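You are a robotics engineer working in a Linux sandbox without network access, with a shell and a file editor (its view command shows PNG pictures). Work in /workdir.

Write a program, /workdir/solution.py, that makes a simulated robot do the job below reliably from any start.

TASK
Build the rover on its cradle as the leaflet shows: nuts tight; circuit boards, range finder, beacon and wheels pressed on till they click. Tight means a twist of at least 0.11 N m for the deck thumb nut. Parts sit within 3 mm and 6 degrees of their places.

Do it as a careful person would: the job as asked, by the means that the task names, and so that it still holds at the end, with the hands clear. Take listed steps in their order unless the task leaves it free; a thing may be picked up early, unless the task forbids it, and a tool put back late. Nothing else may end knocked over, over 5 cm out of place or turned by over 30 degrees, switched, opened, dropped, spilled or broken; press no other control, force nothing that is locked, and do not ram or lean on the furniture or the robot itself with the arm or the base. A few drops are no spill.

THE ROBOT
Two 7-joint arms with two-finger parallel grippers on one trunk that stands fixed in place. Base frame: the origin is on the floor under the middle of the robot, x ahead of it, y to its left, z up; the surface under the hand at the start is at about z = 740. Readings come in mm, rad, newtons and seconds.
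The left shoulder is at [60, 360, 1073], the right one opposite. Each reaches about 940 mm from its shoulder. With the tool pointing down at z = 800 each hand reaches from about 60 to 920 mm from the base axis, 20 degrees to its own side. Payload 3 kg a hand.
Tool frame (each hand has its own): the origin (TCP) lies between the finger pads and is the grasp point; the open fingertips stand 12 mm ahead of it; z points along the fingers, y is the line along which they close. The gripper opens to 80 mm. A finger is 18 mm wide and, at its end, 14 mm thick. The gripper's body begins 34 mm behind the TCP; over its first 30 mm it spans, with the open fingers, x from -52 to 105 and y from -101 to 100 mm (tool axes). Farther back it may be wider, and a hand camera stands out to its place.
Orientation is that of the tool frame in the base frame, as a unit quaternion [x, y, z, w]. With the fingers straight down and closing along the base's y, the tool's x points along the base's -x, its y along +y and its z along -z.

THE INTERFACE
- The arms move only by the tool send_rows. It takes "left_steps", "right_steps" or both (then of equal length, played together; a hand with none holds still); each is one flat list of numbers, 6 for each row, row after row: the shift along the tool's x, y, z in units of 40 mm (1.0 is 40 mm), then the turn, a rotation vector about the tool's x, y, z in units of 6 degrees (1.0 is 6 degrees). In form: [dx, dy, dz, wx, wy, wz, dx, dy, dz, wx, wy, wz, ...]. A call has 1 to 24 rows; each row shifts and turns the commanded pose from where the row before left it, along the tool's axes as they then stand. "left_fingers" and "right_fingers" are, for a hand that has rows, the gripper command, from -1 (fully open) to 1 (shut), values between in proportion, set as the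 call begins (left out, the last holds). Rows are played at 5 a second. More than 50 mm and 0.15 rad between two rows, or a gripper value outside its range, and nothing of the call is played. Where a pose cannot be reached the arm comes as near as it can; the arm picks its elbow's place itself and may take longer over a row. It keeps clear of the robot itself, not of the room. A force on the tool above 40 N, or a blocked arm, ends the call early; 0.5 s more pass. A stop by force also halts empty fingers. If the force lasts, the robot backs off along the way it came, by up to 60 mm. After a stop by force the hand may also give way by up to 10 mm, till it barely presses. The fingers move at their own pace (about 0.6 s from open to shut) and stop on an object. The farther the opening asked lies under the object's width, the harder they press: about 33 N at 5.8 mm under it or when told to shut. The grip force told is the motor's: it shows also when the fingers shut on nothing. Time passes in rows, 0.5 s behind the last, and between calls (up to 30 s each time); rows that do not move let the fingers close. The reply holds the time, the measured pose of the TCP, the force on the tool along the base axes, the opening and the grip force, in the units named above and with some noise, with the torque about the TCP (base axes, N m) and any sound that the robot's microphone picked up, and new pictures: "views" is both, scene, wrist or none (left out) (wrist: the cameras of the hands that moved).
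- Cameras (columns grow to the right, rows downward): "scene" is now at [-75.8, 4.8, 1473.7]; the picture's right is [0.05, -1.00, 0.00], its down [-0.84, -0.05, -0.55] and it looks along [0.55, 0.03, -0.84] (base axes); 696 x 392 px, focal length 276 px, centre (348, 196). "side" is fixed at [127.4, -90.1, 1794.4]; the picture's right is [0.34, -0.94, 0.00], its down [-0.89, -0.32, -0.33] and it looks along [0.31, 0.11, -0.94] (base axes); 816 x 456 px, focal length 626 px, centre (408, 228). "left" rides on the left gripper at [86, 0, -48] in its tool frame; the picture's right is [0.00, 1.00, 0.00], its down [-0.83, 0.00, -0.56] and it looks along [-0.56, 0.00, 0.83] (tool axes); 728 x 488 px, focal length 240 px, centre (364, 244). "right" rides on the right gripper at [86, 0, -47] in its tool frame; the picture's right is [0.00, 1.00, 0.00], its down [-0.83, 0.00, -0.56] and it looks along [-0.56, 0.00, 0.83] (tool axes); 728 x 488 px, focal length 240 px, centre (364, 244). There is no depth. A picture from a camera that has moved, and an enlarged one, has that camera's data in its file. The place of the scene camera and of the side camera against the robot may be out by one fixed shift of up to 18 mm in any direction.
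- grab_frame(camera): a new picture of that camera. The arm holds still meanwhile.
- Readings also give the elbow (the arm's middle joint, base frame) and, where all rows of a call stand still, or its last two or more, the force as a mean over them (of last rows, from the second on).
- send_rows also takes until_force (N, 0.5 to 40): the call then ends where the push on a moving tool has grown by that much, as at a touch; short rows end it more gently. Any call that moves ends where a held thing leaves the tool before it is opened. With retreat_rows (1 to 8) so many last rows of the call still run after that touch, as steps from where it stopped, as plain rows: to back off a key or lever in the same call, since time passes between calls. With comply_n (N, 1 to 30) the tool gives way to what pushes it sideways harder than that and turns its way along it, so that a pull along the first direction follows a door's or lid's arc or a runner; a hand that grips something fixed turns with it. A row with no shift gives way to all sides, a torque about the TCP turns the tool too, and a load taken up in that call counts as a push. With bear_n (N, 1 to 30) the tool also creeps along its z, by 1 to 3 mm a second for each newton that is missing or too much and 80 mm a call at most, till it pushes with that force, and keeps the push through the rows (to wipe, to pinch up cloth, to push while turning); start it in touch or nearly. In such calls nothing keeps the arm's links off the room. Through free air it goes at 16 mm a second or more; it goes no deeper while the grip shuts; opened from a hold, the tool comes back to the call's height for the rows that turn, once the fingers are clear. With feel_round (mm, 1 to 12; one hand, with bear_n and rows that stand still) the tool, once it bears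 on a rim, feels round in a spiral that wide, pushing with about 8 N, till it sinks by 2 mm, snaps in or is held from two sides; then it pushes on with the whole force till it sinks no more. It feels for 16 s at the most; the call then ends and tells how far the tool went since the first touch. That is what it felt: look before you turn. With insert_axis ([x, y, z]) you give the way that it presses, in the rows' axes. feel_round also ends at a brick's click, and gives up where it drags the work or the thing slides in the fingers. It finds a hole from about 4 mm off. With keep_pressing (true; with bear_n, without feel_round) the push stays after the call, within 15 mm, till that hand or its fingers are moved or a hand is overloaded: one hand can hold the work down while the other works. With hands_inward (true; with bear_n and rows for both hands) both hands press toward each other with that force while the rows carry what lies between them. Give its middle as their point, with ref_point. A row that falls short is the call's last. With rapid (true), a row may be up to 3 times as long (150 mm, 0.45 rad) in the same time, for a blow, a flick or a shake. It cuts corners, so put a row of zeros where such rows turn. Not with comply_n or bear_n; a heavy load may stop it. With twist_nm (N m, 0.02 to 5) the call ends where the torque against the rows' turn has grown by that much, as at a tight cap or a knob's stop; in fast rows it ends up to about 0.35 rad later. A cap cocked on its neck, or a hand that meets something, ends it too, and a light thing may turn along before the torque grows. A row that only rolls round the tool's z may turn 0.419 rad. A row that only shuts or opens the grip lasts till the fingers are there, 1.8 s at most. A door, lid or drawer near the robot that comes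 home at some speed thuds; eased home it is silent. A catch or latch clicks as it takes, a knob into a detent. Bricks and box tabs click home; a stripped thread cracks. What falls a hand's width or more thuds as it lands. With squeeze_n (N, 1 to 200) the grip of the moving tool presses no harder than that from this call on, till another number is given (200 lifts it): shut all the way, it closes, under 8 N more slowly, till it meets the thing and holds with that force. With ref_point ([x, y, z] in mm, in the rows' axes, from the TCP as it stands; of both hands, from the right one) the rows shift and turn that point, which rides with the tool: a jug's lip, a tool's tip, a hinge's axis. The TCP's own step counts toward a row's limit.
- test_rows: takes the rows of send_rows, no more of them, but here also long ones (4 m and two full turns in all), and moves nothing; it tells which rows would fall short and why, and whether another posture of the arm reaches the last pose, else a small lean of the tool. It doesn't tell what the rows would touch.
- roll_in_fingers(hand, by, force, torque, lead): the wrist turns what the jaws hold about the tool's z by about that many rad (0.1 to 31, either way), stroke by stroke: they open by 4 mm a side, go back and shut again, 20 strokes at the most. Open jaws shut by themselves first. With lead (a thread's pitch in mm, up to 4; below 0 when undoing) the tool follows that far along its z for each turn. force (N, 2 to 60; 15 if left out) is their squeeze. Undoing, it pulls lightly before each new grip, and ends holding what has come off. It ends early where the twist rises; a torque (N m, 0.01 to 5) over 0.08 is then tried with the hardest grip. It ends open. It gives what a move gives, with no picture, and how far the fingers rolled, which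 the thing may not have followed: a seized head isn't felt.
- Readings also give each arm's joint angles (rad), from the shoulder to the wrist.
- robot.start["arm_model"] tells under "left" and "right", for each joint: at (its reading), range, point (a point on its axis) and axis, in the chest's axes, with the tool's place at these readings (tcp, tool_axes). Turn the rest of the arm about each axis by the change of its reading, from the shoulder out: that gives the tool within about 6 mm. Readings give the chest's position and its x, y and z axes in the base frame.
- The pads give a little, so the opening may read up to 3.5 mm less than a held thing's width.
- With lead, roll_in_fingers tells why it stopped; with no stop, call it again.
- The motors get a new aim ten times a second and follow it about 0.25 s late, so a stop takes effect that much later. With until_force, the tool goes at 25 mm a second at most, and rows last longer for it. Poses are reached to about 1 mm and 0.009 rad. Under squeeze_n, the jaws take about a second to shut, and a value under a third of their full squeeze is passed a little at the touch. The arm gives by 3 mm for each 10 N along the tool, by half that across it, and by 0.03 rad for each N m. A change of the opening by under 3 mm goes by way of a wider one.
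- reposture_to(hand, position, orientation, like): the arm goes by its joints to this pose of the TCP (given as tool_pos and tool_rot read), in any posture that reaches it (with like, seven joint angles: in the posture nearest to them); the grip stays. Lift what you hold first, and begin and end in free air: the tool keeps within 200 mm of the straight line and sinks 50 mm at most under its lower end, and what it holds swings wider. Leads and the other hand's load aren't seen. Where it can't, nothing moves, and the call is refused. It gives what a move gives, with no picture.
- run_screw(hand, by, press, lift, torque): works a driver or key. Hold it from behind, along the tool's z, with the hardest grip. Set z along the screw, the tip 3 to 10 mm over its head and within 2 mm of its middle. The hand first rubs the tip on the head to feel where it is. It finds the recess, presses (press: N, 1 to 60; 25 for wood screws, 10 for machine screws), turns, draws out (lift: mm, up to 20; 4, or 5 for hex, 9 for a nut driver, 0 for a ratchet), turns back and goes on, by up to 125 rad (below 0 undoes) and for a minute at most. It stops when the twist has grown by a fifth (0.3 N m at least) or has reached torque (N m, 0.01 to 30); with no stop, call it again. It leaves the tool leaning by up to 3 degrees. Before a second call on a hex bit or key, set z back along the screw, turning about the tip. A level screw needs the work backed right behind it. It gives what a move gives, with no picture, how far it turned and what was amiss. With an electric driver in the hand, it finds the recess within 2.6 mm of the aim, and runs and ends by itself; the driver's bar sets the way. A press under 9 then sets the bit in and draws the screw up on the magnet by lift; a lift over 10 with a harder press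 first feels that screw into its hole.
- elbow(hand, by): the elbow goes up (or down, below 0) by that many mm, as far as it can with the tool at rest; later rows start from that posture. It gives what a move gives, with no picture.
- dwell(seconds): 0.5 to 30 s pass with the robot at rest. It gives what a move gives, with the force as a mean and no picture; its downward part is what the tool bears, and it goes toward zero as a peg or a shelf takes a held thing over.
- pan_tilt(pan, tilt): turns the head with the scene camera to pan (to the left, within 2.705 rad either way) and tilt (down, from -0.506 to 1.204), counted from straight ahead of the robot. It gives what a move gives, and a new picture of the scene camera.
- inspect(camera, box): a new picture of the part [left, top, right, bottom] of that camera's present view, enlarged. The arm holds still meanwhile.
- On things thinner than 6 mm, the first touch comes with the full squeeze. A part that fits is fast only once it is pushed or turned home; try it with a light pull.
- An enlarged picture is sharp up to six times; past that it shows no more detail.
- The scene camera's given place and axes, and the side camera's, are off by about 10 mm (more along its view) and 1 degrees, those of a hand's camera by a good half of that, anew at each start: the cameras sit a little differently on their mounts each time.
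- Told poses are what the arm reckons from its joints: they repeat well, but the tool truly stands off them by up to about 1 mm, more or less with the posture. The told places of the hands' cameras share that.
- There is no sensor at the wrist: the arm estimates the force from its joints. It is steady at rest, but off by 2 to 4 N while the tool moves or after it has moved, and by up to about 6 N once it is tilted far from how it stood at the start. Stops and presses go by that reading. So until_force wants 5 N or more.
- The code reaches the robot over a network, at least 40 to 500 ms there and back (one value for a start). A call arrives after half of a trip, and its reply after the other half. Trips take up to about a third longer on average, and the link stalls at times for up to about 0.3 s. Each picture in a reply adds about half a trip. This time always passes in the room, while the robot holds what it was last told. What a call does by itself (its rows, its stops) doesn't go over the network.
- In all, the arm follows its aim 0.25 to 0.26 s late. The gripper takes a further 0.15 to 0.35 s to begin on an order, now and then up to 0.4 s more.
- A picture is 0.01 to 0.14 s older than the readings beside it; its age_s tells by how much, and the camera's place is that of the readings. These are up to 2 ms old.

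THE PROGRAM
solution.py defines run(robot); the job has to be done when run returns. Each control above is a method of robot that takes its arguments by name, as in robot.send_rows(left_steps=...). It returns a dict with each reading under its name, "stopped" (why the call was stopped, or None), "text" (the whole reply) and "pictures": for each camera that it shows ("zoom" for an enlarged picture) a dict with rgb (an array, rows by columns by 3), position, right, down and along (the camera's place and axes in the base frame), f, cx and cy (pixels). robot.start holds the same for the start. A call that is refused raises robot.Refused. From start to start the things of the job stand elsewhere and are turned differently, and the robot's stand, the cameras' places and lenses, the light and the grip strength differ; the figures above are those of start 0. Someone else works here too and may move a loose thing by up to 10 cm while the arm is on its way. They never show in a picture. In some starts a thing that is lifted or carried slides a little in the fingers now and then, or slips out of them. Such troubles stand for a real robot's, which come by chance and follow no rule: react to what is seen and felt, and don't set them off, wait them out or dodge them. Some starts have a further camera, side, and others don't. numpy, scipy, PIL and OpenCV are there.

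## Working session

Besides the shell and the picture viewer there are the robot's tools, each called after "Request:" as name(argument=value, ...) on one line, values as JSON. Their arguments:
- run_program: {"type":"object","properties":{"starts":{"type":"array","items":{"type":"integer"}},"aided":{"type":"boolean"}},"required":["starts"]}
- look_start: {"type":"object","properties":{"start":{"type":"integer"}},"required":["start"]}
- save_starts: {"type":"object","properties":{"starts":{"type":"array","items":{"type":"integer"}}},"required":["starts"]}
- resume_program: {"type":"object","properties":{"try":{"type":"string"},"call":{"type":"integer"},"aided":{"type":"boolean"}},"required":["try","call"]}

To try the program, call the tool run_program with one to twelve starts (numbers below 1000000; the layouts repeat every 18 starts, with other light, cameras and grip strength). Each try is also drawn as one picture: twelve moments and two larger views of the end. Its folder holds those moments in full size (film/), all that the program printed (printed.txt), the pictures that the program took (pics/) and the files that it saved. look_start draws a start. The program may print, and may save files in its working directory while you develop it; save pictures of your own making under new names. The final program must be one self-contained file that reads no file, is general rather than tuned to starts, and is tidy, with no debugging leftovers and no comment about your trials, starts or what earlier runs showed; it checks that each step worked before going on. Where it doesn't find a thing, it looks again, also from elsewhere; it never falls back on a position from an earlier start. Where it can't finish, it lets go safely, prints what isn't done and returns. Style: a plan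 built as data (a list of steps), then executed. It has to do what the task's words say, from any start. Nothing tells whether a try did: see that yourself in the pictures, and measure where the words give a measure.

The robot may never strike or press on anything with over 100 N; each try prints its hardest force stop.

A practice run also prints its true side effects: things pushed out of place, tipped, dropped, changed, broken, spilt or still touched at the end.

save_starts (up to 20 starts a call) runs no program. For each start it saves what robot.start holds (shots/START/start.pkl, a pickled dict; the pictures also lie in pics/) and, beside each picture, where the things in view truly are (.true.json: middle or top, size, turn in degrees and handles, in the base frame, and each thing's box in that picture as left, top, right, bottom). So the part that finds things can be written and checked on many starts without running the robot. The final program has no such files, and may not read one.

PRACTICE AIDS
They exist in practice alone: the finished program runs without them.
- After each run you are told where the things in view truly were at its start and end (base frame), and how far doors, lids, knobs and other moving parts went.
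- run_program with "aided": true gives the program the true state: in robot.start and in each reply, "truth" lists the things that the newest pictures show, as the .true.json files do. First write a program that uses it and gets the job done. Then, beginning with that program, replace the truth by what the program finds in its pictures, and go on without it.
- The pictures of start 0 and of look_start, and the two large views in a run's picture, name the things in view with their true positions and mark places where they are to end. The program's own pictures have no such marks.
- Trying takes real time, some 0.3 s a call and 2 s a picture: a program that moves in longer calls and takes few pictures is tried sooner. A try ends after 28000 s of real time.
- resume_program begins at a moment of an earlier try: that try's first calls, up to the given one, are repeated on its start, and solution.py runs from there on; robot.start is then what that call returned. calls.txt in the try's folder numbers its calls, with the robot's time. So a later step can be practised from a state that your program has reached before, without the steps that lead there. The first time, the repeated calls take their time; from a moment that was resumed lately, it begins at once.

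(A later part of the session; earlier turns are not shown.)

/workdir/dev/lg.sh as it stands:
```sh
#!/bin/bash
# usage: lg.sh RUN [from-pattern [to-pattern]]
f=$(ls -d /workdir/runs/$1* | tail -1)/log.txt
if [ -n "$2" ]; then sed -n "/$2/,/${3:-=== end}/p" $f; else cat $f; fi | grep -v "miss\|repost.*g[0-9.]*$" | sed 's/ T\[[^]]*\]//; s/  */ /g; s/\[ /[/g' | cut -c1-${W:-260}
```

Request:
run_program(starts=[193,183,188,187,181,184,185,186,189,190,191,194])

```text
start 193: the program ran to its end; ended at 1532 s after 480 calls; force stops 0; side effects: none; picture: runs/021_start193/film.png
truly, at the start (base frame, mm): gear motor middle [481.0, 156.0, 759.0], turned 73.0 degrees; gear motor middle [481.0, -156.0, 759.0], turned 106.0 degrees; battery pack middle [656.0, -286.0, 757.0], turned 22.0 degrees; deck spacer middle [447.0, 367.0, 751.0], turned -67.0 degrees; deck spacer middle [424.0, 297.0, 759.0], turned 123.0 degrees; deck spacer middle [398.0, 131.0, 759.0], turned 150.0 degrees; deck spacer middle [342.0, 156.0, 759.0], turned 122.0 degrees; rover deck middle [611.0, 299.0, 761.0], turned -87.0 degrees; deck thumb nut middle [321.0, 103.0, 748.0], turned 160.0 degrees; deck thumb nut middle [547.0, 86.0, 754.0], turned 157.0 degrees; deck thumb nut middle [332.0, -196.0, 754.0], turned -171.0 degrees; deck thumb nut middle [347.0, -266.0, 754.0], turned -90.0 degrees; rover controller middle [398.0, -432.0, 749.0], turned 18.0 degrees; motor shield middle [490.0, -348.0, 755.0], turned -23.0 degrees; range finder middle [481.0, -263.0, 769.0], turned 134.0 degrees; rover beacon middle [467.0, 240.0, 765.0], turned -167.0 degrees
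truly, at the end (base frame, mm): gear motor middle [558.0, 46.0, 787.0], turned 90.0 degrees; gear motor middle [558.0, -48.0, 787.0], turned 90.0 degrees; battery pack middle [491.0, -1.0, 785.0], turned -90.0 degrees; deck spacer middle [452.0, -41.0, 787.0], turned -108.0 degrees; deck spacer middle [452.0, 39.0, 787.0], turned 89.0 degrees; deck spacer middle [603.0, 39.0, 787.0], turned 163.0 degrees; deck spacer middle [603.0, -41.0, 787.0], turned 121.0 degrees; rover deck middle [528.0, 0.0, 805.0], turned -90.0 degrees; deck thumb nut middle [452.0, 39.0, 807.0], turned 161.0 degrees; deck thumb nut middle [604.0, 39.0, 807.0], turned 115.0 degrees; deck thumb nut middle [604.0, -41.0, 807.0], turned 142.0 degrees; deck thumb nut middle [452.0, -41.0, 807.0], turned -111.0 degrees; rover controller middle [528.0, 0.0, 816.0], turned -90.0 degrees; motor shield middle [524.0, 0.0, 828.0], turned -90.0 degrees; range finder middle [461.0, 0.0, 823.0], turned -90.0 degrees; rover beacon middle [594.0, 0.0, 819.0], turned 162.0 degrees

start 183: the program ran to its end; ended at 1419 s after 461 calls; force stops 0; side effects: none; picture: runs/021_start183/film.png
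truly, at the start (base frame, mm): gear motor middle [631.0, 156.0, 759.0], turned 84.0 degrees; gear motor middle [632.0, -155.0, 759.0], turned 97.0 degrees; battery pack middle [717.0, -383.0, 749.0], turned 11.0 degrees; deck spacer middle [458.0, 175.0, 751.0], turned 82.0 degrees; deck spacer middle [497.0, 297.0, 759.0], turned 10.0 degrees; deck spacer middle [602.0, 352.0, 746.0], turned 2.0 degrees; deck spacer middle [482.0, -9.0, 759.0], turned 50.0 degrees; rover deck middle [752.0, 305.0, 763.0], turned 103.0 degrees; deck thumb nut middle [623.0, -385.0, 746.0], turned 156.0 degrees; deck thumb nut middle [462.0, -242.0, 746.0], turned -20.0 degrees; deck thumb nut middle [835.0, -287.0, 746.0], turned -155.0 degrees; deck thumb nut middle [626.0, -200.0, 754.0], turned -59.0 degrees; rover controller middle [743.0, -222.0, 757.0], turned -21.0 degrees; motor shield middle [474.0, -297.0, 755.0], turned -84.0 degrees; range finder middle [531.0, -68.0, 769.0], turned 163.0 degrees; rover beacon middle [499.0, -168.0, 765.0], turned 28.0 degrees
truly, at the end (base frame, mm): gear motor middle [711.0, 47.0, 787.0], turned 90.0 degrees; gear motor middle [710.0, -47.0, 787.0], turned 90.0 degrees; battery pack middle [643.0, 0.0, 785.0], turned -90.0 degrees; deck spacer middle [756.0, -40.0, 787.0], turned 71.0 degrees; deck spacer middle [605.0, 40.0, 787.0], turned -2.0 degrees; deck spacer middle [604.0, -40.0, 787.0], turned -88.0 degrees; deck spacer middle [756.0, 40.0, 787.0], turned 75.0 degrees; rover deck middle [681.0, 0.0, 805.0], turned -90.0 degrees; deck thumb nut middle [604.0, -40.0, 807.0], turned 158.0 degrees; deck thumb nut middle [604.0, 40.0, 807.0], turned -19.0 degrees; deck thumb nut middle [756.0, -40.0, 807.0], turned -173.0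 degrees; deck thumb nut middle [756.0, 40.0, 807.0], turned -74.0 degrees; rover controller middle [681.0, 0.0, 816.0], turned -90.0 degrees; motor shield middle [677.0, 0.0, 828.0], turned -90.0 degrees; range finder middle [613.0, 0.0, 823.0], turned -90.0 degrees; rover beacon middle [747.0, 0.0, 819.0], turned 29.0 degrees

start 188: the program ran to its end; ended at 1292 s after 439 calls; force stops 0; side effects: none; picture: runs/021_start188/film.png
truly, at the start (base frame, mm): gear motor middle [531.0, 106.0, 759.0], turned 82.0 degrees; gear motor middle [532.0, -205.0, 759.0], turned 97.0 degrees; battery pack middle [600.0, -290.0, 757.0], turned 74.0 degrees; deck spacer middle [443.0, 303.0, 751.0], turned 156.0 degrees; deck spacer middle [369.0, 5.0, 751.0], turned 97.0 degrees; deck spacer middle [369.0, -21.0, 746.0], turned 90.0 degrees; deck spacer middle [691.0, 129.0, 759.0], turned -49.0 degrees; rover deck middle [607.0, 230.0, 764.0], turned 75.0 degrees; deck thumb nut middle [498.0, 41.0, 754.0], turned 119.0 degrees; deck thumb nut middle [407.0, -290.0, 754.0], turned -80.0 degrees; deck thumb nut middle [369.0, -165.0, 746.0], turned -163.0 degrees; deck thumb nut middle [388.0, -243.0, 754.0], turned -88.0 degrees; rover controller middle [600.0, -436.0, 749.0], turned -163.0 degrees; motor shield middle [502.0, -347.0, 757.0], turned 21.0 degrees; range finder middle [575.0, -148.0, 769.0], turned -124.0 degrees; rover beacon middle [393.0, 194.0, 765.0], turned 123.0 degrees
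truly, at the end (base frame, mm): gear motor middle [609.0, -5.0, 787.0], turned 92.0 degrees; gear motor middle [610.0, -100.0, 787.0], turned 91.0 degrees; battery pack middle [542.0, -53.0, 785.0], turned -89.0 degrees; deck spacer middle [503.0, -94.0, 787.0], turned 154.0 degrees; deck spacer middle [655.0, -92.0, 787.0], turned 44.0 degrees; deck spacer middle [502.0, -14.0, 787.0], turned -179.0 degrees; deck spacer middle [654.0, -12.0, 787.0], turned -65.0 degrees; rover deck middle [578.0, -53.0, 805.0], turned -89.0 degrees; deck thumb nut middle [654.0, -12.0, 807.0], turned 83.0 degrees; deck thumb nut middle [503.0, -94.0, 807.0], turned -96.0 degrees; deck thumb nut middle [502.0, -14.0, 807.0], turned 147.0 degrees; deck thumb nut middle [655.0, -92.0, 807.0], turned -125.0 degrees; rover controller middle [578.0, -53.0, 816.0], turned -90.0 degrees; motor shield middle [574.0, -53.0, 828.0], turned -89.0 degrees; range finder middle [511.0, -54.0, 823.0], turned -89.0 degrees; rover beacon middle [644.0, -52.0, 819.0], turned 107.0 degrees

start 187: the program ran to its end; ended at 1414 s after 432 calls; force stops 0; side effects: none; picture: runs/021_start187/film.png
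truly, at the start (base frame, mm): gear motor middle [581.0, 156.0, 759.0], turned 78.0 degrees; gear motor middle [582.0, -155.0, 759.0], turned 101.0 degrees; battery pack middle [665.0, -271.0, 757.0], turned -166.0 degrees; deck spacer middle [417.0, 4.0, 746.0], turned 89.0 degrees; deck spacer middle [568.0, 223.0, 759.0], turned 136.0 degrees; deck spacer middle [476.0, 384.0, 751.0], turned 169.0 degrees; deck spacer middle [767.0, -12.0, 751.0], turned -134.0 degrees; rover deck middle [693.0, 292.0, 764.0], turned 81.0 degrees; deck thumb nut middle [517.0, -365.0, 746.0], turned -2.0 degrees; deck thumb nut middle [408.0, -246.0, 746.0], turned 30.0 degrees; deck thumb nut middle [544.0, -79.0, 754.0], turned 140.0 degrees; deck thumb nut middle [506.0, 15.0, 754.0], turned 94.0 degrees; rover controller middle [812.0, -307.0, 749.0], turned -172.0 degrees; motor shield middle [651.0, -391.0, 749.0], turned 154.0 degrees; range finder middle [575.0, -252.0, 769.0], turned 150.0 degrees; rover beacon middle [447.0, -93.0, 765.0], turned 6.0 degrees
truly, at the end (base frame, mm): gear motor middle [658.0, 47.0, 787.0], turned 52.0 degrees; gear motor middle [658.0, -47.0, 787.0], turned 125.0 degrees; battery pack middle [591.0, 0.0, 785.0], turned -90.0 degrees; deck spacer middle [552.0, 40.0, 787.0], turned 180.0 degrees; deck spacer middle [704.0, -41.0, 787.0], turned 128.0 degrees; deck spacer middle [552.0, -41.0, 787.0], turned 132.0 degrees; deck spacer middle [704.0, 39.0, 787.0], turned -135.0 degrees; rover deck middle [628.0, -1.0, 805.0], turned -90.0 degrees; deck thumb nut middle [552.0, -40.0, 807.0], turned -8.0 degrees; deck thumb nut middle [552.0, 40.0, 807.0], turned 39.0 degrees; deck thumb nut middle [704.0, 39.0, 807.0], turned 114.0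 degrees; deck thumb nut middle [704.0, -41.0, 807.0], turned 33.0 degrees; rover controller middle [628.0, -1.0, 816.0], turned -90.0 degrees; motor shield middle [633.0, -207.0, 756.0], turned 50.0 degrees; range finder middle [573.0, -253.0, 769.0], turned 150.0 degrees; rover beacon middle [445.0, -94.0, 765.0], turned 6.0 degrees
342 tool; the commanded pose is now the measured one; 344 the part is not where it was; 430 the part is not to be found; Not done (the part is not to be found): shield, beacon, range finder, left wheel, right wheel

start 181: the program ran to its end; ended at 906 s after 303 calls; force stops 0; side effects: none; picture: runs/021_start181/film.png
truly, at the start (base frame, mm): gear motor middle [631.0, 106.0, 759.0], turned 88.0 degrees; gear motor middle [632.0, -205.0, 759.0], turned 92.0 degrees; battery pack middle [677.0, -257.0, 757.0], turned 5.0 degrees; deck spacer middle [488.0, 329.0, 751.0], turned 58.0 degrees; deck spacer middle [544.0, 101.0, 759.0], turned 86.0 degrees; deck spacer middle [812.0, 8.0, 751.0], turned -31.0 degrees; deck spacer middle [463.0, -101.0, 751.0], turned 118.0 degrees; rover deck middle [690.0, 212.0, 764.0], turned -90.0 degrees; deck thumb nut middle [633.0, -428.0, 746.0], turned -167.0 degrees; deck thumb nut middle [747.0, -260.0, 754.0], turned -85.0 degrees; deck thumb nut middle [482.0, -210.0, 754.0], turned 129.0 degrees; deck thumb nut middle [483.0, -285.0, 754.0], turned -24.0 degrees; rover controller middle [552.0, -465.0, 749.0], turned -81.0 degrees; motor shield middle [533.0, -95.0, 759.0], turned 179.0 degrees; range finder middle [586.0, 43.0, 769.0], turned 95.0 degrees; rover beacon middle [553.0, 210.0, 765.0], turned 86.0 degrees
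truly, at the end (base frame, mm): gear motor middle [760.0, 41.0, 787.0], turned 59.0 degrees; gear motor middle [757.0, -53.0, 787.0], turned 120.0 degrees; battery pack middle [691.0, -4.0, 785.0], turned -92.0 degrees; deck spacer middle [651.0, -42.0, 787.0], turned 25.0 degrees; deck spacer middle [803.0, -47.0, 787.0], turned 89.0 degrees; deck spacer middle [805.0, 33.0, 787.0], turned -2.0 degrees; deck spacer middle [654.0, 38.0, 787.0], turned 122.0 degrees; rover deck middle [729.0, -4.0, 805.0], turned -92.0 degrees; deck thumb nut middle [633.0, -428.0, 746.0], turned -167.0 degrees; deck thumb nut middle [806.0, 33.0, 807.0], turned -96.0 degrees; deck thumb nut middle [803.0, -47.0, 807.0], turned 99.0 degrees; deck thumb nut middle [654.0, 38.0, 808.0], turned -66.0 degrees; rover controller middle [552.0, -465.0, 749.0], turned -81.0 degrees; motor shield middle [580.0, -47.0, 759.0], turned 178.0 degrees; range finder middle [609.0, 88.0, 757.0], turned 94.0 degrees; rover beacon middle [631.0, 262.0, 758.0], turned 99.0 degrees
300 the nut does not get tight; Not done (the nut does not get tight): front left nut, front right nut, controller, shield, beacon, range finder, left wheel, right wheel

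start 184: the program ran to its end; ended at 1544 s after 582 calls; force stops 0; side effects: none; picture: runs/021_start184/film.png
truly, at the start (base frame, mm): gear motor middle [481.0, 6.0, 759.0], turned 83.0 degrees; gear motor middle [482.0, -305.0, 759.0], turned 96.0 degrees; battery pack middle [592.0, -455.0, 757.0], turned -19.0 degrees; deck spacer middle [312.0, -12.0, 751.0], turned 93.0 degrees; deck spacer middle [356.0, 7.0, 759.0], turned -85.0 degrees; deck spacer middle [319.0, -209.0, 751.0], turned 112.0 degrees; deck spacer middle [483.0, -44.0, 759.0], turned -62.0 degrees; rover deck middle [615.0, 146.0, 761.0], turned 96.0 degrees; deck thumb nut middle [407.0, -257.0, 754.0], turned 39.0 degrees; deck thumb nut middle [451.0, -578.0, 746.0], turned 168.0 degrees; deck thumb nut middle [609.0, -243.0, 754.0], turned -158.0 degrees; deck thumb nut middle [550.0, -230.0, 754.0], turned -21.0 degrees; rover controller middle [340.0, -396.0, 757.0], turned -22.0 degrees; motor shield middle [457.0, -508.0, 753.0], turned 160.0 degrees; range finder middle [402.0, -56.0, 769.0], turned -175.0 degrees; rover beacon middle [347.0, 46.0, 765.0], turned 98.0 degrees
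truly, at the end (base frame, mm): gear motor middle [556.0, -104.0, 787.0], turned 90.0 degrees; gear motor middle [555.0, -198.0, 787.0], turned 89.0 degrees; battery pack middle [489.0, -151.0, 785.0], turned -90.0 degrees; deck spacer middle [450.0, -192.0, 787.0], turned -34.0 degrees; deck spacer middle [449.0, -111.0, 787.0], turned -92.0 degrees; deck spacer middle [601.0, -192.0, 787.0], turned 104.0 degrees; deck spacer middle [601.0, -112.0, 787.0], turned -71.0 degrees; rover deck middle [525.0, -151.0, 805.0], turned -90.0 degrees; deck thumb nut middle [601.0, -192.0, 807.0], turned 13.0 degrees; deck thumb nut middle [449.0, -111.0, 807.0], turned -170.0 degrees; deck thumb nut middle [449.0, -191.0, 807.0], turned -80.0 degrees; deck thumb nut middle [601.0, -112.0, 807.0], turned -52.0 degrees; rover controller middle [525.0, -151.0, 816.0], turned -90.0 degrees; motor shield middle [521.0, -151.0, 828.0], turned -90.0 degrees; range finder middle [458.0, -151.0, 823.0], turned -90.0 degrees; rover beacon middle [591.0, -151.0, 819.0], turned 55.0 degrees
183 tool; the commanded pose is now the measured one; 246 the grip missed; 371 tool; the commanded pose is now the measured one; 438 tool; the commanded pose is now the measured one; 502 the part does not go in;

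start 185: the program ran to its end; ended at 1263 s after 429 calls; force stops 0; side effects: none; picture: runs/021_start185/film.png
truly, at the start (base frame, mm): gear motor middle [531.0, 6.0, 759.0], turned 77.0 degrees; gear motor middle [532.0, -305.0, 759.0], turned 103.0 degrees; battery pack middle [720.0, -442.0, 754.0], turned 84.0 degrees; deck spacer middle [373.0, 129.0, 751.0], turned -26.0 degrees; deck spacer middle [417.0, -16.0, 759.0], turned -30.0 degrees; deck spacer middle [517.0, 127.0, 759.0], turned -98.0 degrees; deck spacer middle [542.0, 232.0, 751.0], turned 127.0 degrees; rover deck middle [628.0, 146.0, 764.0], turned -91.0 degrees; deck thumb nut middle [411.0, -257.0, 754.0], turned -18.0 degrees; deck thumb nut middle [511.0, -424.0, 754.0], turned 155.0 degrees; deck thumb nut middle [570.0, -511.0, 746.0], turned -38.0 degrees; deck thumb nut middle [394.0, -437.0, 754.0], turned -172.0 degrees; rover controller middle [545.0, -607.0, 749.0], turned 25.0 degrees; motor shield middle [575.0, -381.0, 757.0], turned 4.0 degrees; range finder middle [450.0, 243.0, 761.0], turned 14.0 degrees; rover beacon middle [657.0, -339.0, 765.0], turned -41.0 degrees
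truly, at the end (base frame, mm): gear motor middle [609.0, -105.0, 787.0], turned 91.0 degrees; gear motor middle [610.0, -200.0, 787.0], turned 90.0 degrees; battery pack middle [542.0, -154.0, 785.0], turned -89.0 degrees; deck spacer middle [502.0, -114.0, 787.0], turned -67.0 degrees; deck spacer middle [654.0, -112.0, 787.0], turned -44.0 degrees; deck spacer middle [655.0, -191.0, 787.0], turned -97.0 degrees; deck spacer middle [503.0, -194.0, 787.0], turned 93.0 degrees; rover deck middle [579.0, -153.0, 805.0], turned -89.0 degrees; deck thumb nut middle [654.0, -112.0, 807.0], turned -48.0 degrees; deck thumb nut middle [656.0, -192.0, 807.0], turned 147.0 degrees; deck thumb nut middle [504.0, -194.0, 807.0], turned -35.0 degrees; deck thumb nut middle [502.0, -114.0, 807.0], turned -170.0 degrees; rover controller middle [579.0, -153.0, 816.0], turned -89.0 degrees; motor shield middle [575.0, -153.0, 828.0], turned -89.0 degrees; range finder middle [512.0, -155.0, 823.0], turned -90.0 degrees; rover beacon middle [645.0, -152.0, 819.0], turned -15.0 degrees

start 186: the program ran to its end; ended at 1469 s after 462 calls; force stops 0; side effects: none; picture: runs/021_start186/film.png
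truly, at the start (base frame, mm): gear motor middle [531.0, 106.0, 759.0], turned 83.0 degrees; gear motor middle [532.0, -205.0, 759.0], turned 98.0 degrees; battery pack middle [715.0, -372.0, 754.0], turned 88.0 degrees; deck spacer middle [599.0, 350.0, 751.0], turned 77.0 degrees; deck spacer middle [349.0, 177.0, 751.0], turned -27.0 degrees; deck spacer middle [346.0, 103.0, 751.0], turned -83.0 degrees; deck spacer middle [569.0, -166.0, 759.0], turned 60.0 degrees; rover deck middle [590.0, 212.0, 764.0], turned -90.0 degrees; deck thumb nut middle [515.0, 40.0, 754.0], turned -28.0 degrees; deck thumb nut middle [542.0, -262.0, 754.0], turned 83.0 degrees; deck thumb nut middle [462.0, -261.0, 754.0], turned -80.0 degrees; deck thumb nut middle [640.0, -312.0, 754.0], turned 114.0 degrees; rover controller middle [604.0, -469.0, 749.0], turned -134.0 degrees; motor shield middle [443.0, -453.0, 749.0], turned -156.0 degrees; range finder middle [387.0, 69.0, 769.0], turned 68.0 degrees; rover beacon middle [428.0, 138.0, 765.0], turned -20.0 degrees
truly, at the end (base frame, mm): gear motor middle [608.0, -3.0, 787.0], turned 91.0 degrees; gear motor middle [609.0, -97.0, 787.0], turned 90.0 degrees; battery pack middle [541.0, -51.0, 785.0], turned -89.0 degrees; deck spacer middle [502.0, -11.0, 787.0], turned 51.0 degrees; deck spacer middle [655.0, -90.0, 787.0], turned -44.0 degrees; deck spacer middle [654.0, -10.0, 787.0], turned -110.0 degrees; deck spacer middle [503.0, -92.0, 787.0], turned 14.0 degrees; rover deck middle [578.0, -51.0, 805.0], turned -89.0 degrees; deck thumb nut middle [654.0, -10.0, 807.0], turned -65.0 degrees; deck thumb nut middle [655.0, -90.0, 807.0], turned 57.0 degrees; deck thumb nut middle [502.0, -12.0, 807.0], turned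 -93.0 degrees; deck thumb nut middle [503.0, -92.0, 807.0], turned 112.0 degrees; rover controller middle [578.0, -51.0, 816.0], turned -89.0 degrees; motor shield middle [574.0, -51.0, 828.0], turned -89.0 degrees; range finder middle [511.0, -52.0, 823.0], turned -89.0 degrees; rover beacon middle [644.0, -50.0, 819.0], turned -19.0 degrees

start 189: the program ran to its end; ended at 1277 s after 450 calls; force stops 0; side effects: none; picture: runs/021_start189/film.png
truly, at the start (base frame, mm): gear motor middle [531.0, 106.0, 759.0], turned 86.0 degrees; gear motor middle [532.0, -205.0, 759.0], turned 94.0 degrees; battery pack middle [619.0, -285.0, 757.0], turned 127.0 degrees; deck spacer middle [692.0, 87.0, 759.0], turned -97.0 degrees; deck spacer middle [621.0, 65.0, 759.0], turned -162.0 degrees; deck spacer middle [578.0, 323.0, 751.0], turned -10.0 degrees; deck spacer middle [421.0, 74.0, 759.0], turned -105.0 degrees; rover deck middle [590.0, 212.0, 764.0], turned -90.0 degrees; deck thumb nut middle [447.0, -87.0, 754.0], turned -49.0 degrees; deck thumb nut middle [495.0, -360.0, 754.0], turned -158.0 degrees; deck thumb nut middle [750.0, -297.0, 746.0], turned -116.0 degrees; deck thumb nut middle [428.0, -164.0, 754.0], turned 91.0 degrees; rover controller middle [425.0, -421.0, 754.0], turned 28.0 degrees; motor shield middle [387.0, -280.0, 757.0], turned -59.0 degrees; range finder middle [572.0, 46.0, 769.0], turned -95.0 degrees; rover beacon middle [471.0, 92.0, 765.0], turned 96.0 degrees
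truly, at the end (base frame, mm): gear motor middle [608.0, -4.0, 787.0], turned 90.0 degrees; gear motor middle [608.0, -98.0, 787.0], turned 89.0 degrees; battery pack middle [541.0, -51.0, 785.0], turned -90.0 degrees; deck spacer middle [653.0, -91.0, 787.0], turned -92.0 degrees; deck spacer middle [654.0, -11.0, 787.0], turned 149.0 degrees; deck spacer middle [502.0, -90.0, 787.0], turned -52.0 degrees; deck spacer middle [502.0, -10.0, 787.0], turned -121.0 degrees; rover deck middle [578.0, -51.0, 805.0], turned -90.0 degrees; deck thumb nut middle [654.0, -11.0, 807.0], turned -100.0 degrees; deck thumb nut middle [502.0, -10.0, 807.0], turned -158.0 degrees; deck thumb nut middle [502.0, -90.0, 807.0], turned -68.0 degrees; deck thumb nut middle [654.0, -91.0, 807.0], turned 55.0 degrees; rover controller middle [578.0, -51.0, 816.0], turned -90.0 degrees; motor shield middle [574.0, -51.0, 828.0], turned -90.0 degrees; range finder middle [510.0, -50.0, 823.0], turned -90.0 degrees; rover beacon middle [644.0, -51.0, 819.0], turned 77.0 degrees

start 190: the program ran to its end; ended at 1493 s after 453 calls; force stops 0; side effects: none; picture: runs/021_start190/film.png
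truly, at the start (base frame, mm): gear motor middle [581.0, 156.0, 759.0], turned 81.0 degrees; gear motor middle [582.0, -155.0, 759.0], turned 99.0 degrees; battery pack middle [781.0, -315.0, 754.0], turned -51.0 degrees; deck spacer middle [682.0, 109.0, 759.0], turned 160.0 degrees; deck spacer middle [742.0, 66.0, 759.0], turned -107.0 degrees; deck spacer middle [515.0, 93.0, 759.0], turned 90.0 degrees; deck spacer middle [764.0, 187.0, 746.0], turned -92.0 degrees; rover deck middle [636.0, 274.0, 764.0], turned 83.0 degrees; deck thumb nut middle [483.0, 120.0, 754.0], turned 45.0 degrees; deck thumb nut middle [613.0, 110.0, 754.0], turned -165.0 degrees; deck thumb nut middle [571.0, 86.0, 754.0], turned -19.0 degrees; deck thumb nut middle [640.0, -274.0, 754.0], turned -102.0 degrees; rover controller middle [640.0, -382.0, 753.0], turned -146.0 degrees; motor shield middle [506.0, -384.0, 749.0], turned 101.0 degrees; range finder middle [437.0, -115.0, 769.0], turned -1.0 degrees; rover beacon middle [529.0, -112.0, 765.0], turned -21.0 degrees
truly, at the end (base frame, mm): gear motor middle [656.0, 46.0, 787.0], turned 90.0 degrees; gear motor middle [656.0, -48.0, 787.0], turned 89.0 degrees; battery pack middle [589.0, -1.0, 785.0], turned -90.0 degrees; deck spacer middle [702.0, -40.0, 787.0], turned 103.0 degrees; deck spacer middle [702.0, 40.0, 787.0], turned -107.0 degrees; deck spacer middle [550.0, 39.0, 787.0], turned 52.0 degrees; deck spacer middle [550.0, -41.0, 787.0], turned 41.0 degrees; rover deck middle [626.0, -1.0, 805.0], turned -90.0 degrees; deck thumb nut middle [550.0, 39.0, 807.0], turned 7.0 degrees; deck thumb nut middle [702.0, 40.0, 807.0], turned 159.0 degrees; deck thumb nut middle [702.0, -40.0, 807.0], turned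 -51.0 degrees; deck thumb nut middle [550.0, -41.0, 807.0], turned -111.0 degrees; rover controller middle [626.0, -1.0, 816.0], turned -90.0 degrees; motor shield middle [622.0, -1.0, 828.0], turned -90.0 degrees; range finder middle [558.0, -1.0, 823.0], turned -90.0 degrees; rover beacon middle [692.0, -1.0, 819.0], turned -6.0 degrees

start 191: the program ran to its end; ended at 2396 s after 478 calls; force stops 0; side effects: none; picture: runs/021_start191/film.png
truly, at the start (base frame, mm): gear motor middle [432.0, 156.0, 759.0], turned 77.0 degrees; gear motor middle [432.0, -156.0, 759.0], turned 103.0 degrees; battery pack middle [554.0, -221.0, 757.0], turned 44.0 degrees; deck spacer middle [557.0, 188.0, 759.0], turned 100.0 degrees; deck spacer middle [364.0, 191.0, 759.0], turned -88.0 degrees; deck spacer middle [265.0, -7.0, 751.0], turned 96.0 degrees; deck spacer middle [299.0, -98.0, 759.0], turned 99.0 degrees; rover deck middle [490.0, 262.0, 764.0], turned -90.0 degrees; deck thumb nut middle [311.0, -129.0, 754.0], turned -70.0 degrees; deck thumb nut middle [404.0, -78.0, 754.0], turned 13.0 degrees; deck thumb nut middle [251.0, -268.0, 746.0], turned -76.0 degrees; deck thumb nut middle [605.0, -358.0, 746.0], turned -178.0 degrees; rover controller middle [447.0, -252.0, 757.0], turned 85.0 degrees; motor shield middle [471.0, -445.0, 749.0], turned 131.0 degrees; range finder middle [596.0, 37.0, 769.0], turned -89.0 degrees; rover beacon middle [321.0, 124.0, 765.0], turned 10.0 degrees
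truly, at the end (base frame, mm): gear motor middle [508.0, 45.0, 787.0], turned 91.0 degrees; gear motor middle [508.0, -49.0, 787.0], turned 90.0 degrees; battery pack middle [441.0, -2.0, 785.0], turned -89.0 degrees; deck spacer middle [553.0, 38.0, 787.0], turned 57.0 degrees; deck spacer middle [402.0, -43.0, 787.0], turned -89.0 degrees; deck spacer middle [402.0, 38.0, 787.0], turned -138.0 degrees; deck spacer middle [554.0, -42.0, 787.0], turned 118.0 degrees; rover deck middle [478.0, -2.0, 805.0], turned -90.0 degrees; deck thumb nut middle [554.0, -42.0, 807.0], turned -113.0 degrees; deck thumb nut middle [553.0, 38.0, 807.0], turned -10.0 degrees; deck thumb nut middle [402.0, -43.0, 807.0], turned -136.0 degrees; deck thumb nut middle [401.0, 37.0, 807.0], turned -180.0 degrees; rover controller middle [478.0, -2.0, 816.0], turned -90.0 degrees; motor shield middle [474.0, -2.0, 828.0], turned -90.0 degrees; range finder middle [410.0, -2.0, 823.0], turned -90.0 degrees; rover beacon middle [544.0, -2.0, 819.0], turned 9.0 degrees

start 194: the program ran to its end; ended at 1422 s after 273 calls; force stops 0; side effects: none; picture: runs/021_start194/film.png
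truly, at the start (base frame, mm): gear motor middle [631.0, 6.0, 759.0], turned 83.0 degrees; gear motor middle [632.0, -305.0, 759.0], turned 97.0 degrees; battery pack middle [723.0, -374.0, 757.0], turned -80.0 degrees; deck spacer middle [544.0, 220.0, 751.0], turned 177.0 degrees; deck spacer middle [548.0, 38.0, 759.0], turned 39.0 degrees; deck spacer middle [572.0, -44.0, 759.0], turned -74.0 degrees; deck spacer middle [464.0, -49.0, 751.0], turned 123.0 degrees; rover deck middle [690.0, 112.0, 764.0], turned -90.0 degrees; deck thumb nut middle [586.0, -262.0, 754.0], turned 162.0 degrees; deck thumb nut middle [460.0, -135.0, 746.0], turned -86.0 degrees; deck thumb nut middle [634.0, -244.0, 754.0], turned 126.0 degrees; deck thumb nut middle [811.0, -404.0, 750.0], turned 83.0 degrees; rover controller middle [566.0, -576.0, 749.0], turned -114.0 degrees; motor shield middle [563.0, -375.0, 757.0], turned -26.0 degrees; range finder middle [487.0, 116.0, 769.0], turned -98.0 degrees; rover beacon middle [757.0, -54.0, 765.0], turned -121.0 degrees
truly, at the end (base frame, mm): gear motor middle [711.0, -105.0, 787.0], turned 55.0 degrees; gear motor middle [710.0, -200.0, 787.0], turned 124.0 degrees; battery pack middle [643.0, -151.0, 785.0], turned -91.0 degrees; deck spacer middle [604.0, -191.0, 787.0], turned 149.0 degrees; deck spacer middle [755.0, -193.0, 787.0], turned 25.0 degrees; deck spacer middle [756.0, -113.0, 787.0], turned -26.0 degrees; deck spacer middle [605.0, -110.0, 787.0], turned 105.0 degrees; rover deck middle [680.0, -151.0, 805.0], turned -91.0 degrees; deck thumb nut middle [755.0, -193.0, 807.0], turned 132.0 degrees; deck thumb nut middle [460.0, -135.0, 746.0], turned -86.0 degrees; deck thumb nut middle [757.0, -113.0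, 807.0], turned 85.0 degrees; deck thumb nut middle [811.0, -404.0, 750.0], turned 83.0 degrees; rover controller middle [566.0, -576.0, 749.0], turned -114.0 degrees; motor shield middle [563.0, -376.0, 757.0], turned -27.0 degrees; range finder middle [488.0, 116.0, 769.0], turned -98.0 degrees; rover beacon middle [757.0, -56.0, 765.0], turned -122.0 degrees
270 the nut does not get tight; Not done (the nut does not get tight): rear right nut, front left nut, front right nut, controller, shield, beacon, range finder, left wheel, right wheel
```

```bash
cd /workdir; for r in 181 194; do echo "=== $r"; grep -n "=== .* nut" runs/021_start$r/log.txt | cut -c1-80; done; W=330 dev/lg.sh 021_start181 '=== front left nut' | grep "roll_i\|bear_n\|short\|TROUBLE" | sed 's/{.*lead.: 0.8}//' | cut -c1-250
```

```text
=== 181
381:=== rear left nut after call 193 real 508s cpu 48s
437:=== rear right nut after call 222 real 930s cpu 53s
491:=== front left nut after call 250 real 1312s cpu 58s
=== 194
378:=== rear left nut after call 190 real 506s cpu 52s
444:=== rear right nut after call 226 real 1281s cpu 56s
#267 710s send_r r 5 {'bear_n': 8, 'insert_axis': [0.01, -0.01, 1.0], 'feel_round': 3} -> [603.0, -12.4, 820.3] F[1.1, 1.2, -1.9] w18.9 g20.7 the right tool went since the first touch: [-0.7, -1.6, -0.6] STOP<row 5 (right hand): it sank and bears aga
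 short 4.46 off [-0.6 -1.91 -0.01] [0.3 -0.1 0.4]
#268 729s roll_i r  -> [602.4, -11.4, 819.7] F[-0.9, -1.7, -1.6] w31.0 g0.1 fingers rolled: 6.493 strokes: 3 KEY fingers rolled KEY strokes
#270 777s roll_i r  -> [603.0, -10.9, 817.3] F[0.2, -1.3, -2.4] w31.0 g0.0 fingers rolled: 13.003 strokes: 5 KEY fingers rolled KEY strokes
#272 825s roll_i r  -> [606.3, -10.9, 820.1] F[0.4, 1.1, -2.5] w30.7 g0.0 fingers rolled: 13.003 strokes: 5 KEY fingers rolled KEY strokes
#274 865s roll_i r  -> [601.8, -14.0, 820.4] F[-0.2, -0.9, -2.4] w0.0 g15.8 fingers rolled: 0.0 strokes: 0 STOP<the grip shut on nothing> KEY fingers rolled KEY strokes
#277 869s roll_i r  -> [604.0, -12.3, 819.3] F[0.4, -1.3, -1.7] w0.0 g16.6 fingers rolled: 0.0 strokes: 0 STOP<the jaws are shut, and hold nothing> KEY fingers rolled KEY strokes
#280 873s roll_i r  -> [604.0, -12.2, 819.3] F[-0.9, -0.1, -1.5] w0.0 g16.1 fingers rolled: 0.0 strokes: 0 STOP<the jaws are shut, and hold nothing> KEY fingers rolled KEY strokes
#283 878s roll_i r  -> [602.8, -13.2, 818.4] F[-0.9, -0.6, -1.4] w0.0 g16.8 fingers rolled: 0.0 strokes: 0 STOP<the jaws are shut, and hold nothing> KEY fingers rolled KEY strokes
#286 882s roll_i r  -> [603.7, -12.2, 819.4] F[1.0, -2.1, -1.6] w0.0 g16.4 fingers rolled: 0.0 strokes: 0 STOP<the jaws are shut, and hold nothing> KEY fingers rolled KEY strokes
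#289 887s roll_i r  -> [603.7, -13.2, 819.3] F[-0.2, -0.6, -2.3] w0.0 g17.2 fingers rolled: 0.0 strokes: 0 STOP<the jaws are shut, and hold nothing> KEY fingers rolled KEY strokes
#292 891s roll_i r  -> [603.8, -12.1, 819.4] F[-0.4, -0.8, -3.8] w0.0 g16.3 fingers rolled: 0.0 strokes: 0 STOP<the jaws are shut, and hold nothing> KEY fingers rolled KEY strokes
#295 895s roll_i r  -> [603.6, -13.0, 818.7] F[-0.3, -0.4, -1.9] w0.0 g16.5 fingers rolled: 0.0 strokes: 0 STOP<the jaws are shut, and hold nothing> KEY fingers rolled KEY strokes
#298 900s roll_i r  -> [603.3, -12.3, 818.9] F[1.0, 0.5, -2.1] w0.0 g16.9 fingers rolled: 0.0 strokes: 0 STOP<the jaws are shut, and hold nothing> KEY fingers rolled KEY strokes
 !! TROUBLE the nut does not get tight
```

```bash
cd /workdir; W=330 dev/lg.sh 021_start194 '=== rear left nut' | grep "===\|roll_i\|bear_n\|short\|TROUBLE" | sed 's/{.*lead.: 0.8}//' | cut -c1-250
```

```text
=== rear left nut after call 190 real 506s cpu 52s
#208 314s send_r r 5 {'bear_n': 8, 'insert_axis': [0.0, -0.01, 1.0], 'feel_round': 3} -> [756.0, -111.4, 823.9] F[0.8, 3.2, -1.1] w18.9 g27.5 the right tool went since the first touch: [-1.0, -0.7, -0.1] STOP<row 5 (right hand): it sank and bears aga
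 short 4.52 off [-0.96 -0.49 -0. ] [0. -0.3 0.3]
#209 343s roll_i r  -> [756.5, -111.8, 823.6] F[0.8, 0.8, 0.2] w31.1 g0.2 fingers rolled: 6.493 strokes: 4 KEY fingers rolled KEY strokes
#211 395s roll_i r  -> [756.0, -110.4, 818.7] F[0.2, 0.3, -0.2] w31.1 g0.0 fingers rolled: 13.003 strokes: 6 KEY fingers rolled KEY strokes
#213 448s roll_i r  -> [757.5, -110.9, 818.1] F[0.5, 1.9, -0.1] w31.1 g0.0 fingers rolled: 13.003 strokes: 6 KEY fingers rolled KEY strokes
#215 509s roll_i r  -> [756.4, -111.2, 818.5] F[0.5, 0.9, 0.1] w30.1 g0.1 fingers rolled: 8.954 strokes: 8 STOP<the twist at the wrist rose to the torque asked for> KEY fingers rolled KEY strokes
#217 548s roll_i r  -> [756.7, -111.2, 819.4] F[0.0, 1.4, 0.1] w30.4 g0.1 fingers rolled: 3.229 strokes: 5 STOP<the twist at the wrist rose to the torque asked for> KEY fingers rolled KEY strokes
#219 610s roll_i r  -> [756.3, -111.7, 819.7] F[0.7, 0.0, 0.4] w29.7 g0.0 fingers rolled: 9.512 strokes: 8 STOP<the twist at the wrist rose to the torque asked for> KEY fingers rolled KEY strokes
#222 676s roll_i r  -> [755.2, -111.5, 819.7] F[1.1, 2.5, 0.2] w29.7 g0.0 fingers rolled: 10.472 strokes: 8 KEY fingers rolled KEY strokes
#225 705s roll_i r  -> [756.6, -110.9, 819.6] F[1.1, 1.4, -0.3] w29.7 g0.0 fingers rolled: 2.164 strokes: 4 STOP<the twist at the wrist rose to the torque asked for> KEY fingers rolled KEY strokes
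=== rear right nut after call 226 real 1281s cpu 56s
#243 736s send_r r 5 {'bear_n': 8, 'insert_axis': [0.0, -0.0, 1.0], 'feel_round': 3} -> [756.0, -190.8, 819.6] F[0.4, 0.6, 0.5] w19.2 g26.7 the right tool went since the first touch: [0.2, -0.2, -0.1] STOP<row 5 (right hand): it sank and bears again,
 short 4.47 off [0.34 -0.02 -0. ] [-0.2 0.4 -0.1]
#244 764s roll_i r  -> [755.8, -191.2, 819.4] F[-0.1, 0.8, 0.3] w31.1 g0.1 fingers rolled: 6.493 strokes: 4 KEY fingers rolled KEY strokes
#246 816s roll_i r  -> [755.7, -190.9, 817.7] F[0.5, 1.9, 0.2] w31.1 g0.1 fingers rolled: 13.003 strokes: 6 KEY fingers rolled KEY strokes
#248 869s roll_i r  -> [755.5, -191.3, 817.8] F[0.3, 1.7, 0.1] w31.1 g0.0 fingers rolled: 13.003 strokes: 6 KEY fingers rolled KEY strokes
#250 943s roll_i r  -> [756.3, -191.3, 818.0] F[0.5, 0.8, 0.2] w31.1 g0.1 fingers rolled: 9.215 strokes: 9 KEY fingers rolled KEY strokes
#252 1011s roll_i r  -> [755.4, -191.6, 819.7] F[-0.2, 0.5, -0.8] w30.8 g0.1 fingers rolled: 8.465 strokes: 8 KEY fingers rolled KEY strokes
#254 1083s roll_i r  -> [755.8, -192.9, 818.7] F[0.6, 1.5, -0.6] w31.1 g0.1 fingers rolled: 10.996 strokes: 9 KEY fingers rolled KEY strokes
#256 1107s roll_i r  -> [755.8, -191.6, 818.8] F[1.9, 0.5, 1.5] w31.1 g0.1 fingers rolled: 1.065 strokes: 4 STOP<the twist at the wrist rose to the torque asked for> KEY fingers rolled KEY strokes
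#258 1172s roll_i r  -> [755.6, -191.0, 819.2] F[1.8, 1.4, -1.0] w30.8 g0.1 fingers rolled: 9.372 strokes: 8 KEY fingers rolled KEY strokes
#260 1240s roll_i r  -> [754.7, -192.3, 819.4] F[1.0, 1.5, -0.3] w29.7 g0.0 fingers rolled: 13.003 strokes: 7 KEY fingers rolled KEY strokes
#263 1309s roll_i r  -> [755.4, -192.9, 819.5] F[1.3, 1.7, -1.3] w29.7 g0.1 fingers rolled: 12.043 strokes: 8 KEY fingers rolled KEY strokes
#266 1348s roll_i r  -> [756.1, -192.4, 818.2] F[0.7, 1.1, 0.2] w30.1 g0.0 fingers rolled: 3.7 strokes: 4 STOP<the twist at the wrist rose to the torque asked for> KEY fingers rolled KEY strokes
#268 1412s roll_i r  -> [756.0, -191.9, 819.6] F[0.8, 1.4, -0.1] w29.7 g0.0 fingers rolled: 11.886 strokes: 8 KEY fingers rolled KEY strokes
 !! TROUBLE the nut does not get tight
=== end real 2650s cpu 62s
```

```bash
cd /workdir; grep -n "^#27[0-7] " -A1 runs/021_start181/log.txt | sed 's/{.*lead.: 0.8}//; s/KEY.*//' | cut -c1-230; grep -n "station = (\|torque=" src_old*/g_job.py | cut -c1-200; grep -n "^27[1-5]\b\|^ *27[1-5][:. ]" runs/021_start181/calls.txt | cut -c1-200; ls runs/021_start181/film; cat runs/021_start181/printed.txt
```

```text
530:#270 777s roll_i r   -> [603.0, -10.9, 817.3] F[0.2, -1.3, -2.4] T[0.38, 0.15, -0.14] w31.0 g0.0 fingers rolled: 13.003 strokes: 5 
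531:#271 778s send_r r 1 {'until_force': 8} -> [603.5, -12.5, 818.9] F[-2.0, -1.8, -1.8] T[0.51, -0.03, -0.09] w31.0 g0.0
532-      miss [-0.08  0.09 -0.18] [ 0.1  0.2 -0. ]
533:#272 825s roll_i r   -> [606.3, -10.9, 820.1] F[0.4, 1.1, -2.5] T[0.06, 0.12, -0.17] w30.7 g0.0 fingers rolled: 13.003 strokes: 5 
534:#273 826s send_r r 1 {'until_force': 8} -> [603.7, -12.5, 819.2] F[1.3, 0.1, -2.0] T[0.16, 0.25, -0.23] w30.7 g0.1
535-      miss [0.12 0.09 0.12] [-0.  -0.3  0. ]
536:#274 865s roll_i r   -> [601.8, -14.0, 820.4] F[-0.2, -0.9, -2.4] T[0.23, 0.09, -0.2] w0.0 g15.8 fingers rolled: 0.0 strokes: 0 STOP<the grip shut on nothing> 
537:#275 866s send_r r 1 {'right_fingers': 0.22} -> [601.7, -14.0, 820.4] F[-0.2, -1.3, -2.1] T[0.25, 0.1, -0.19] w31.0 g0.0
538:#276 866s send_r r 1 {'until_force': 8} -> [604.0, -12.3, 819.7] F[-0.1, -1.3, -1.2] T[0.25, 0.02, -0.13] w31.0 g0.1
539-      miss [0.42 0.29 0.62] [ 0.2 -0.1  0.1]
540:#277 869s roll_i r   -> [604.0, -12.3, 819.3] F[0.4, -1.3, -1.7] T[0.48, 0.2, -0.12] w0.0 g16.6 fingers rolled: 0.0 strokes: 0 STOP<the jaws are shut, and hold nothing> 
541-#278 870s send_r r 1 {'right_fingers': 0.22} -> [604.0, -12.3, 819.3] F[0.2, -1.3, -1.8] T[0.44, 0.19, -0.11] w31.0 g0.1
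src_old2/g_job.py:299:                if arm.link.call("roll_in_fingers", hand=arm.name, by=31, force=20, torque=0.17, lead=0.8)["stopped"]:
src_old3/g_job.py:296:            if self.link.call("roll_in_fingers", hand=arm.name, by=31, force=20, torque=0.17, lead=0.8)["stopped"]:
src_old4/g_job.py:299:            reply = self.link.call("roll_in_fingers", hand=arm.name, by=31, force=20, torque=0.17, lead=0.8)
src_old5/g_job.py:367:        station = (*self.move.part[:2, 3], self.seat(step)[2, 3] + 18.5)
src_old5/g_job.py:370:            reply = self.link.call("roll_in_fingers", hand=arm.name, by=by, force=20, torque=0.17, lead=0.8)
src_old6/g_job.py:369:        station = (*self.move.part[:2, 3], self.seat(step)[2, 3] + 18.5)
src_old6/g_job.py:372:            reply = self.link.call("roll_in_fingers", hand=arm.name, by=by, force=20, torque=0.17, lead=0.8)
src_old7/g_job.py:380:        station = (*self.move.part[:2, 3], self.seat(step)[2, 3] + 18.5)
src_old7/g_job.py:383:            reply = self.link.call("roll_in_fingers", hand=arm.name, by=by, force=20, torque=0.17, lead=0.8)
271:271 778.1 s send_rows
272:272 825.1 s roll_in_fingers
273:273 825.9 s send_rows
274:274 864.6 s roll_in_fingers
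275:275 865.7 s send_rows
00_0s.png
01_24s.png
02_67s.png
03_97s.png
04_122s.png
05_155s.png
06_197s.png
07_245s.png
08_332s.png
09_534s.png
10_702s.png
11_906s.png
300 the nut does not get tight; Not done (the nut does not get tight): front left nut, front right nut, controller, shield, beacon, range finder, left wheel, right wheel
```

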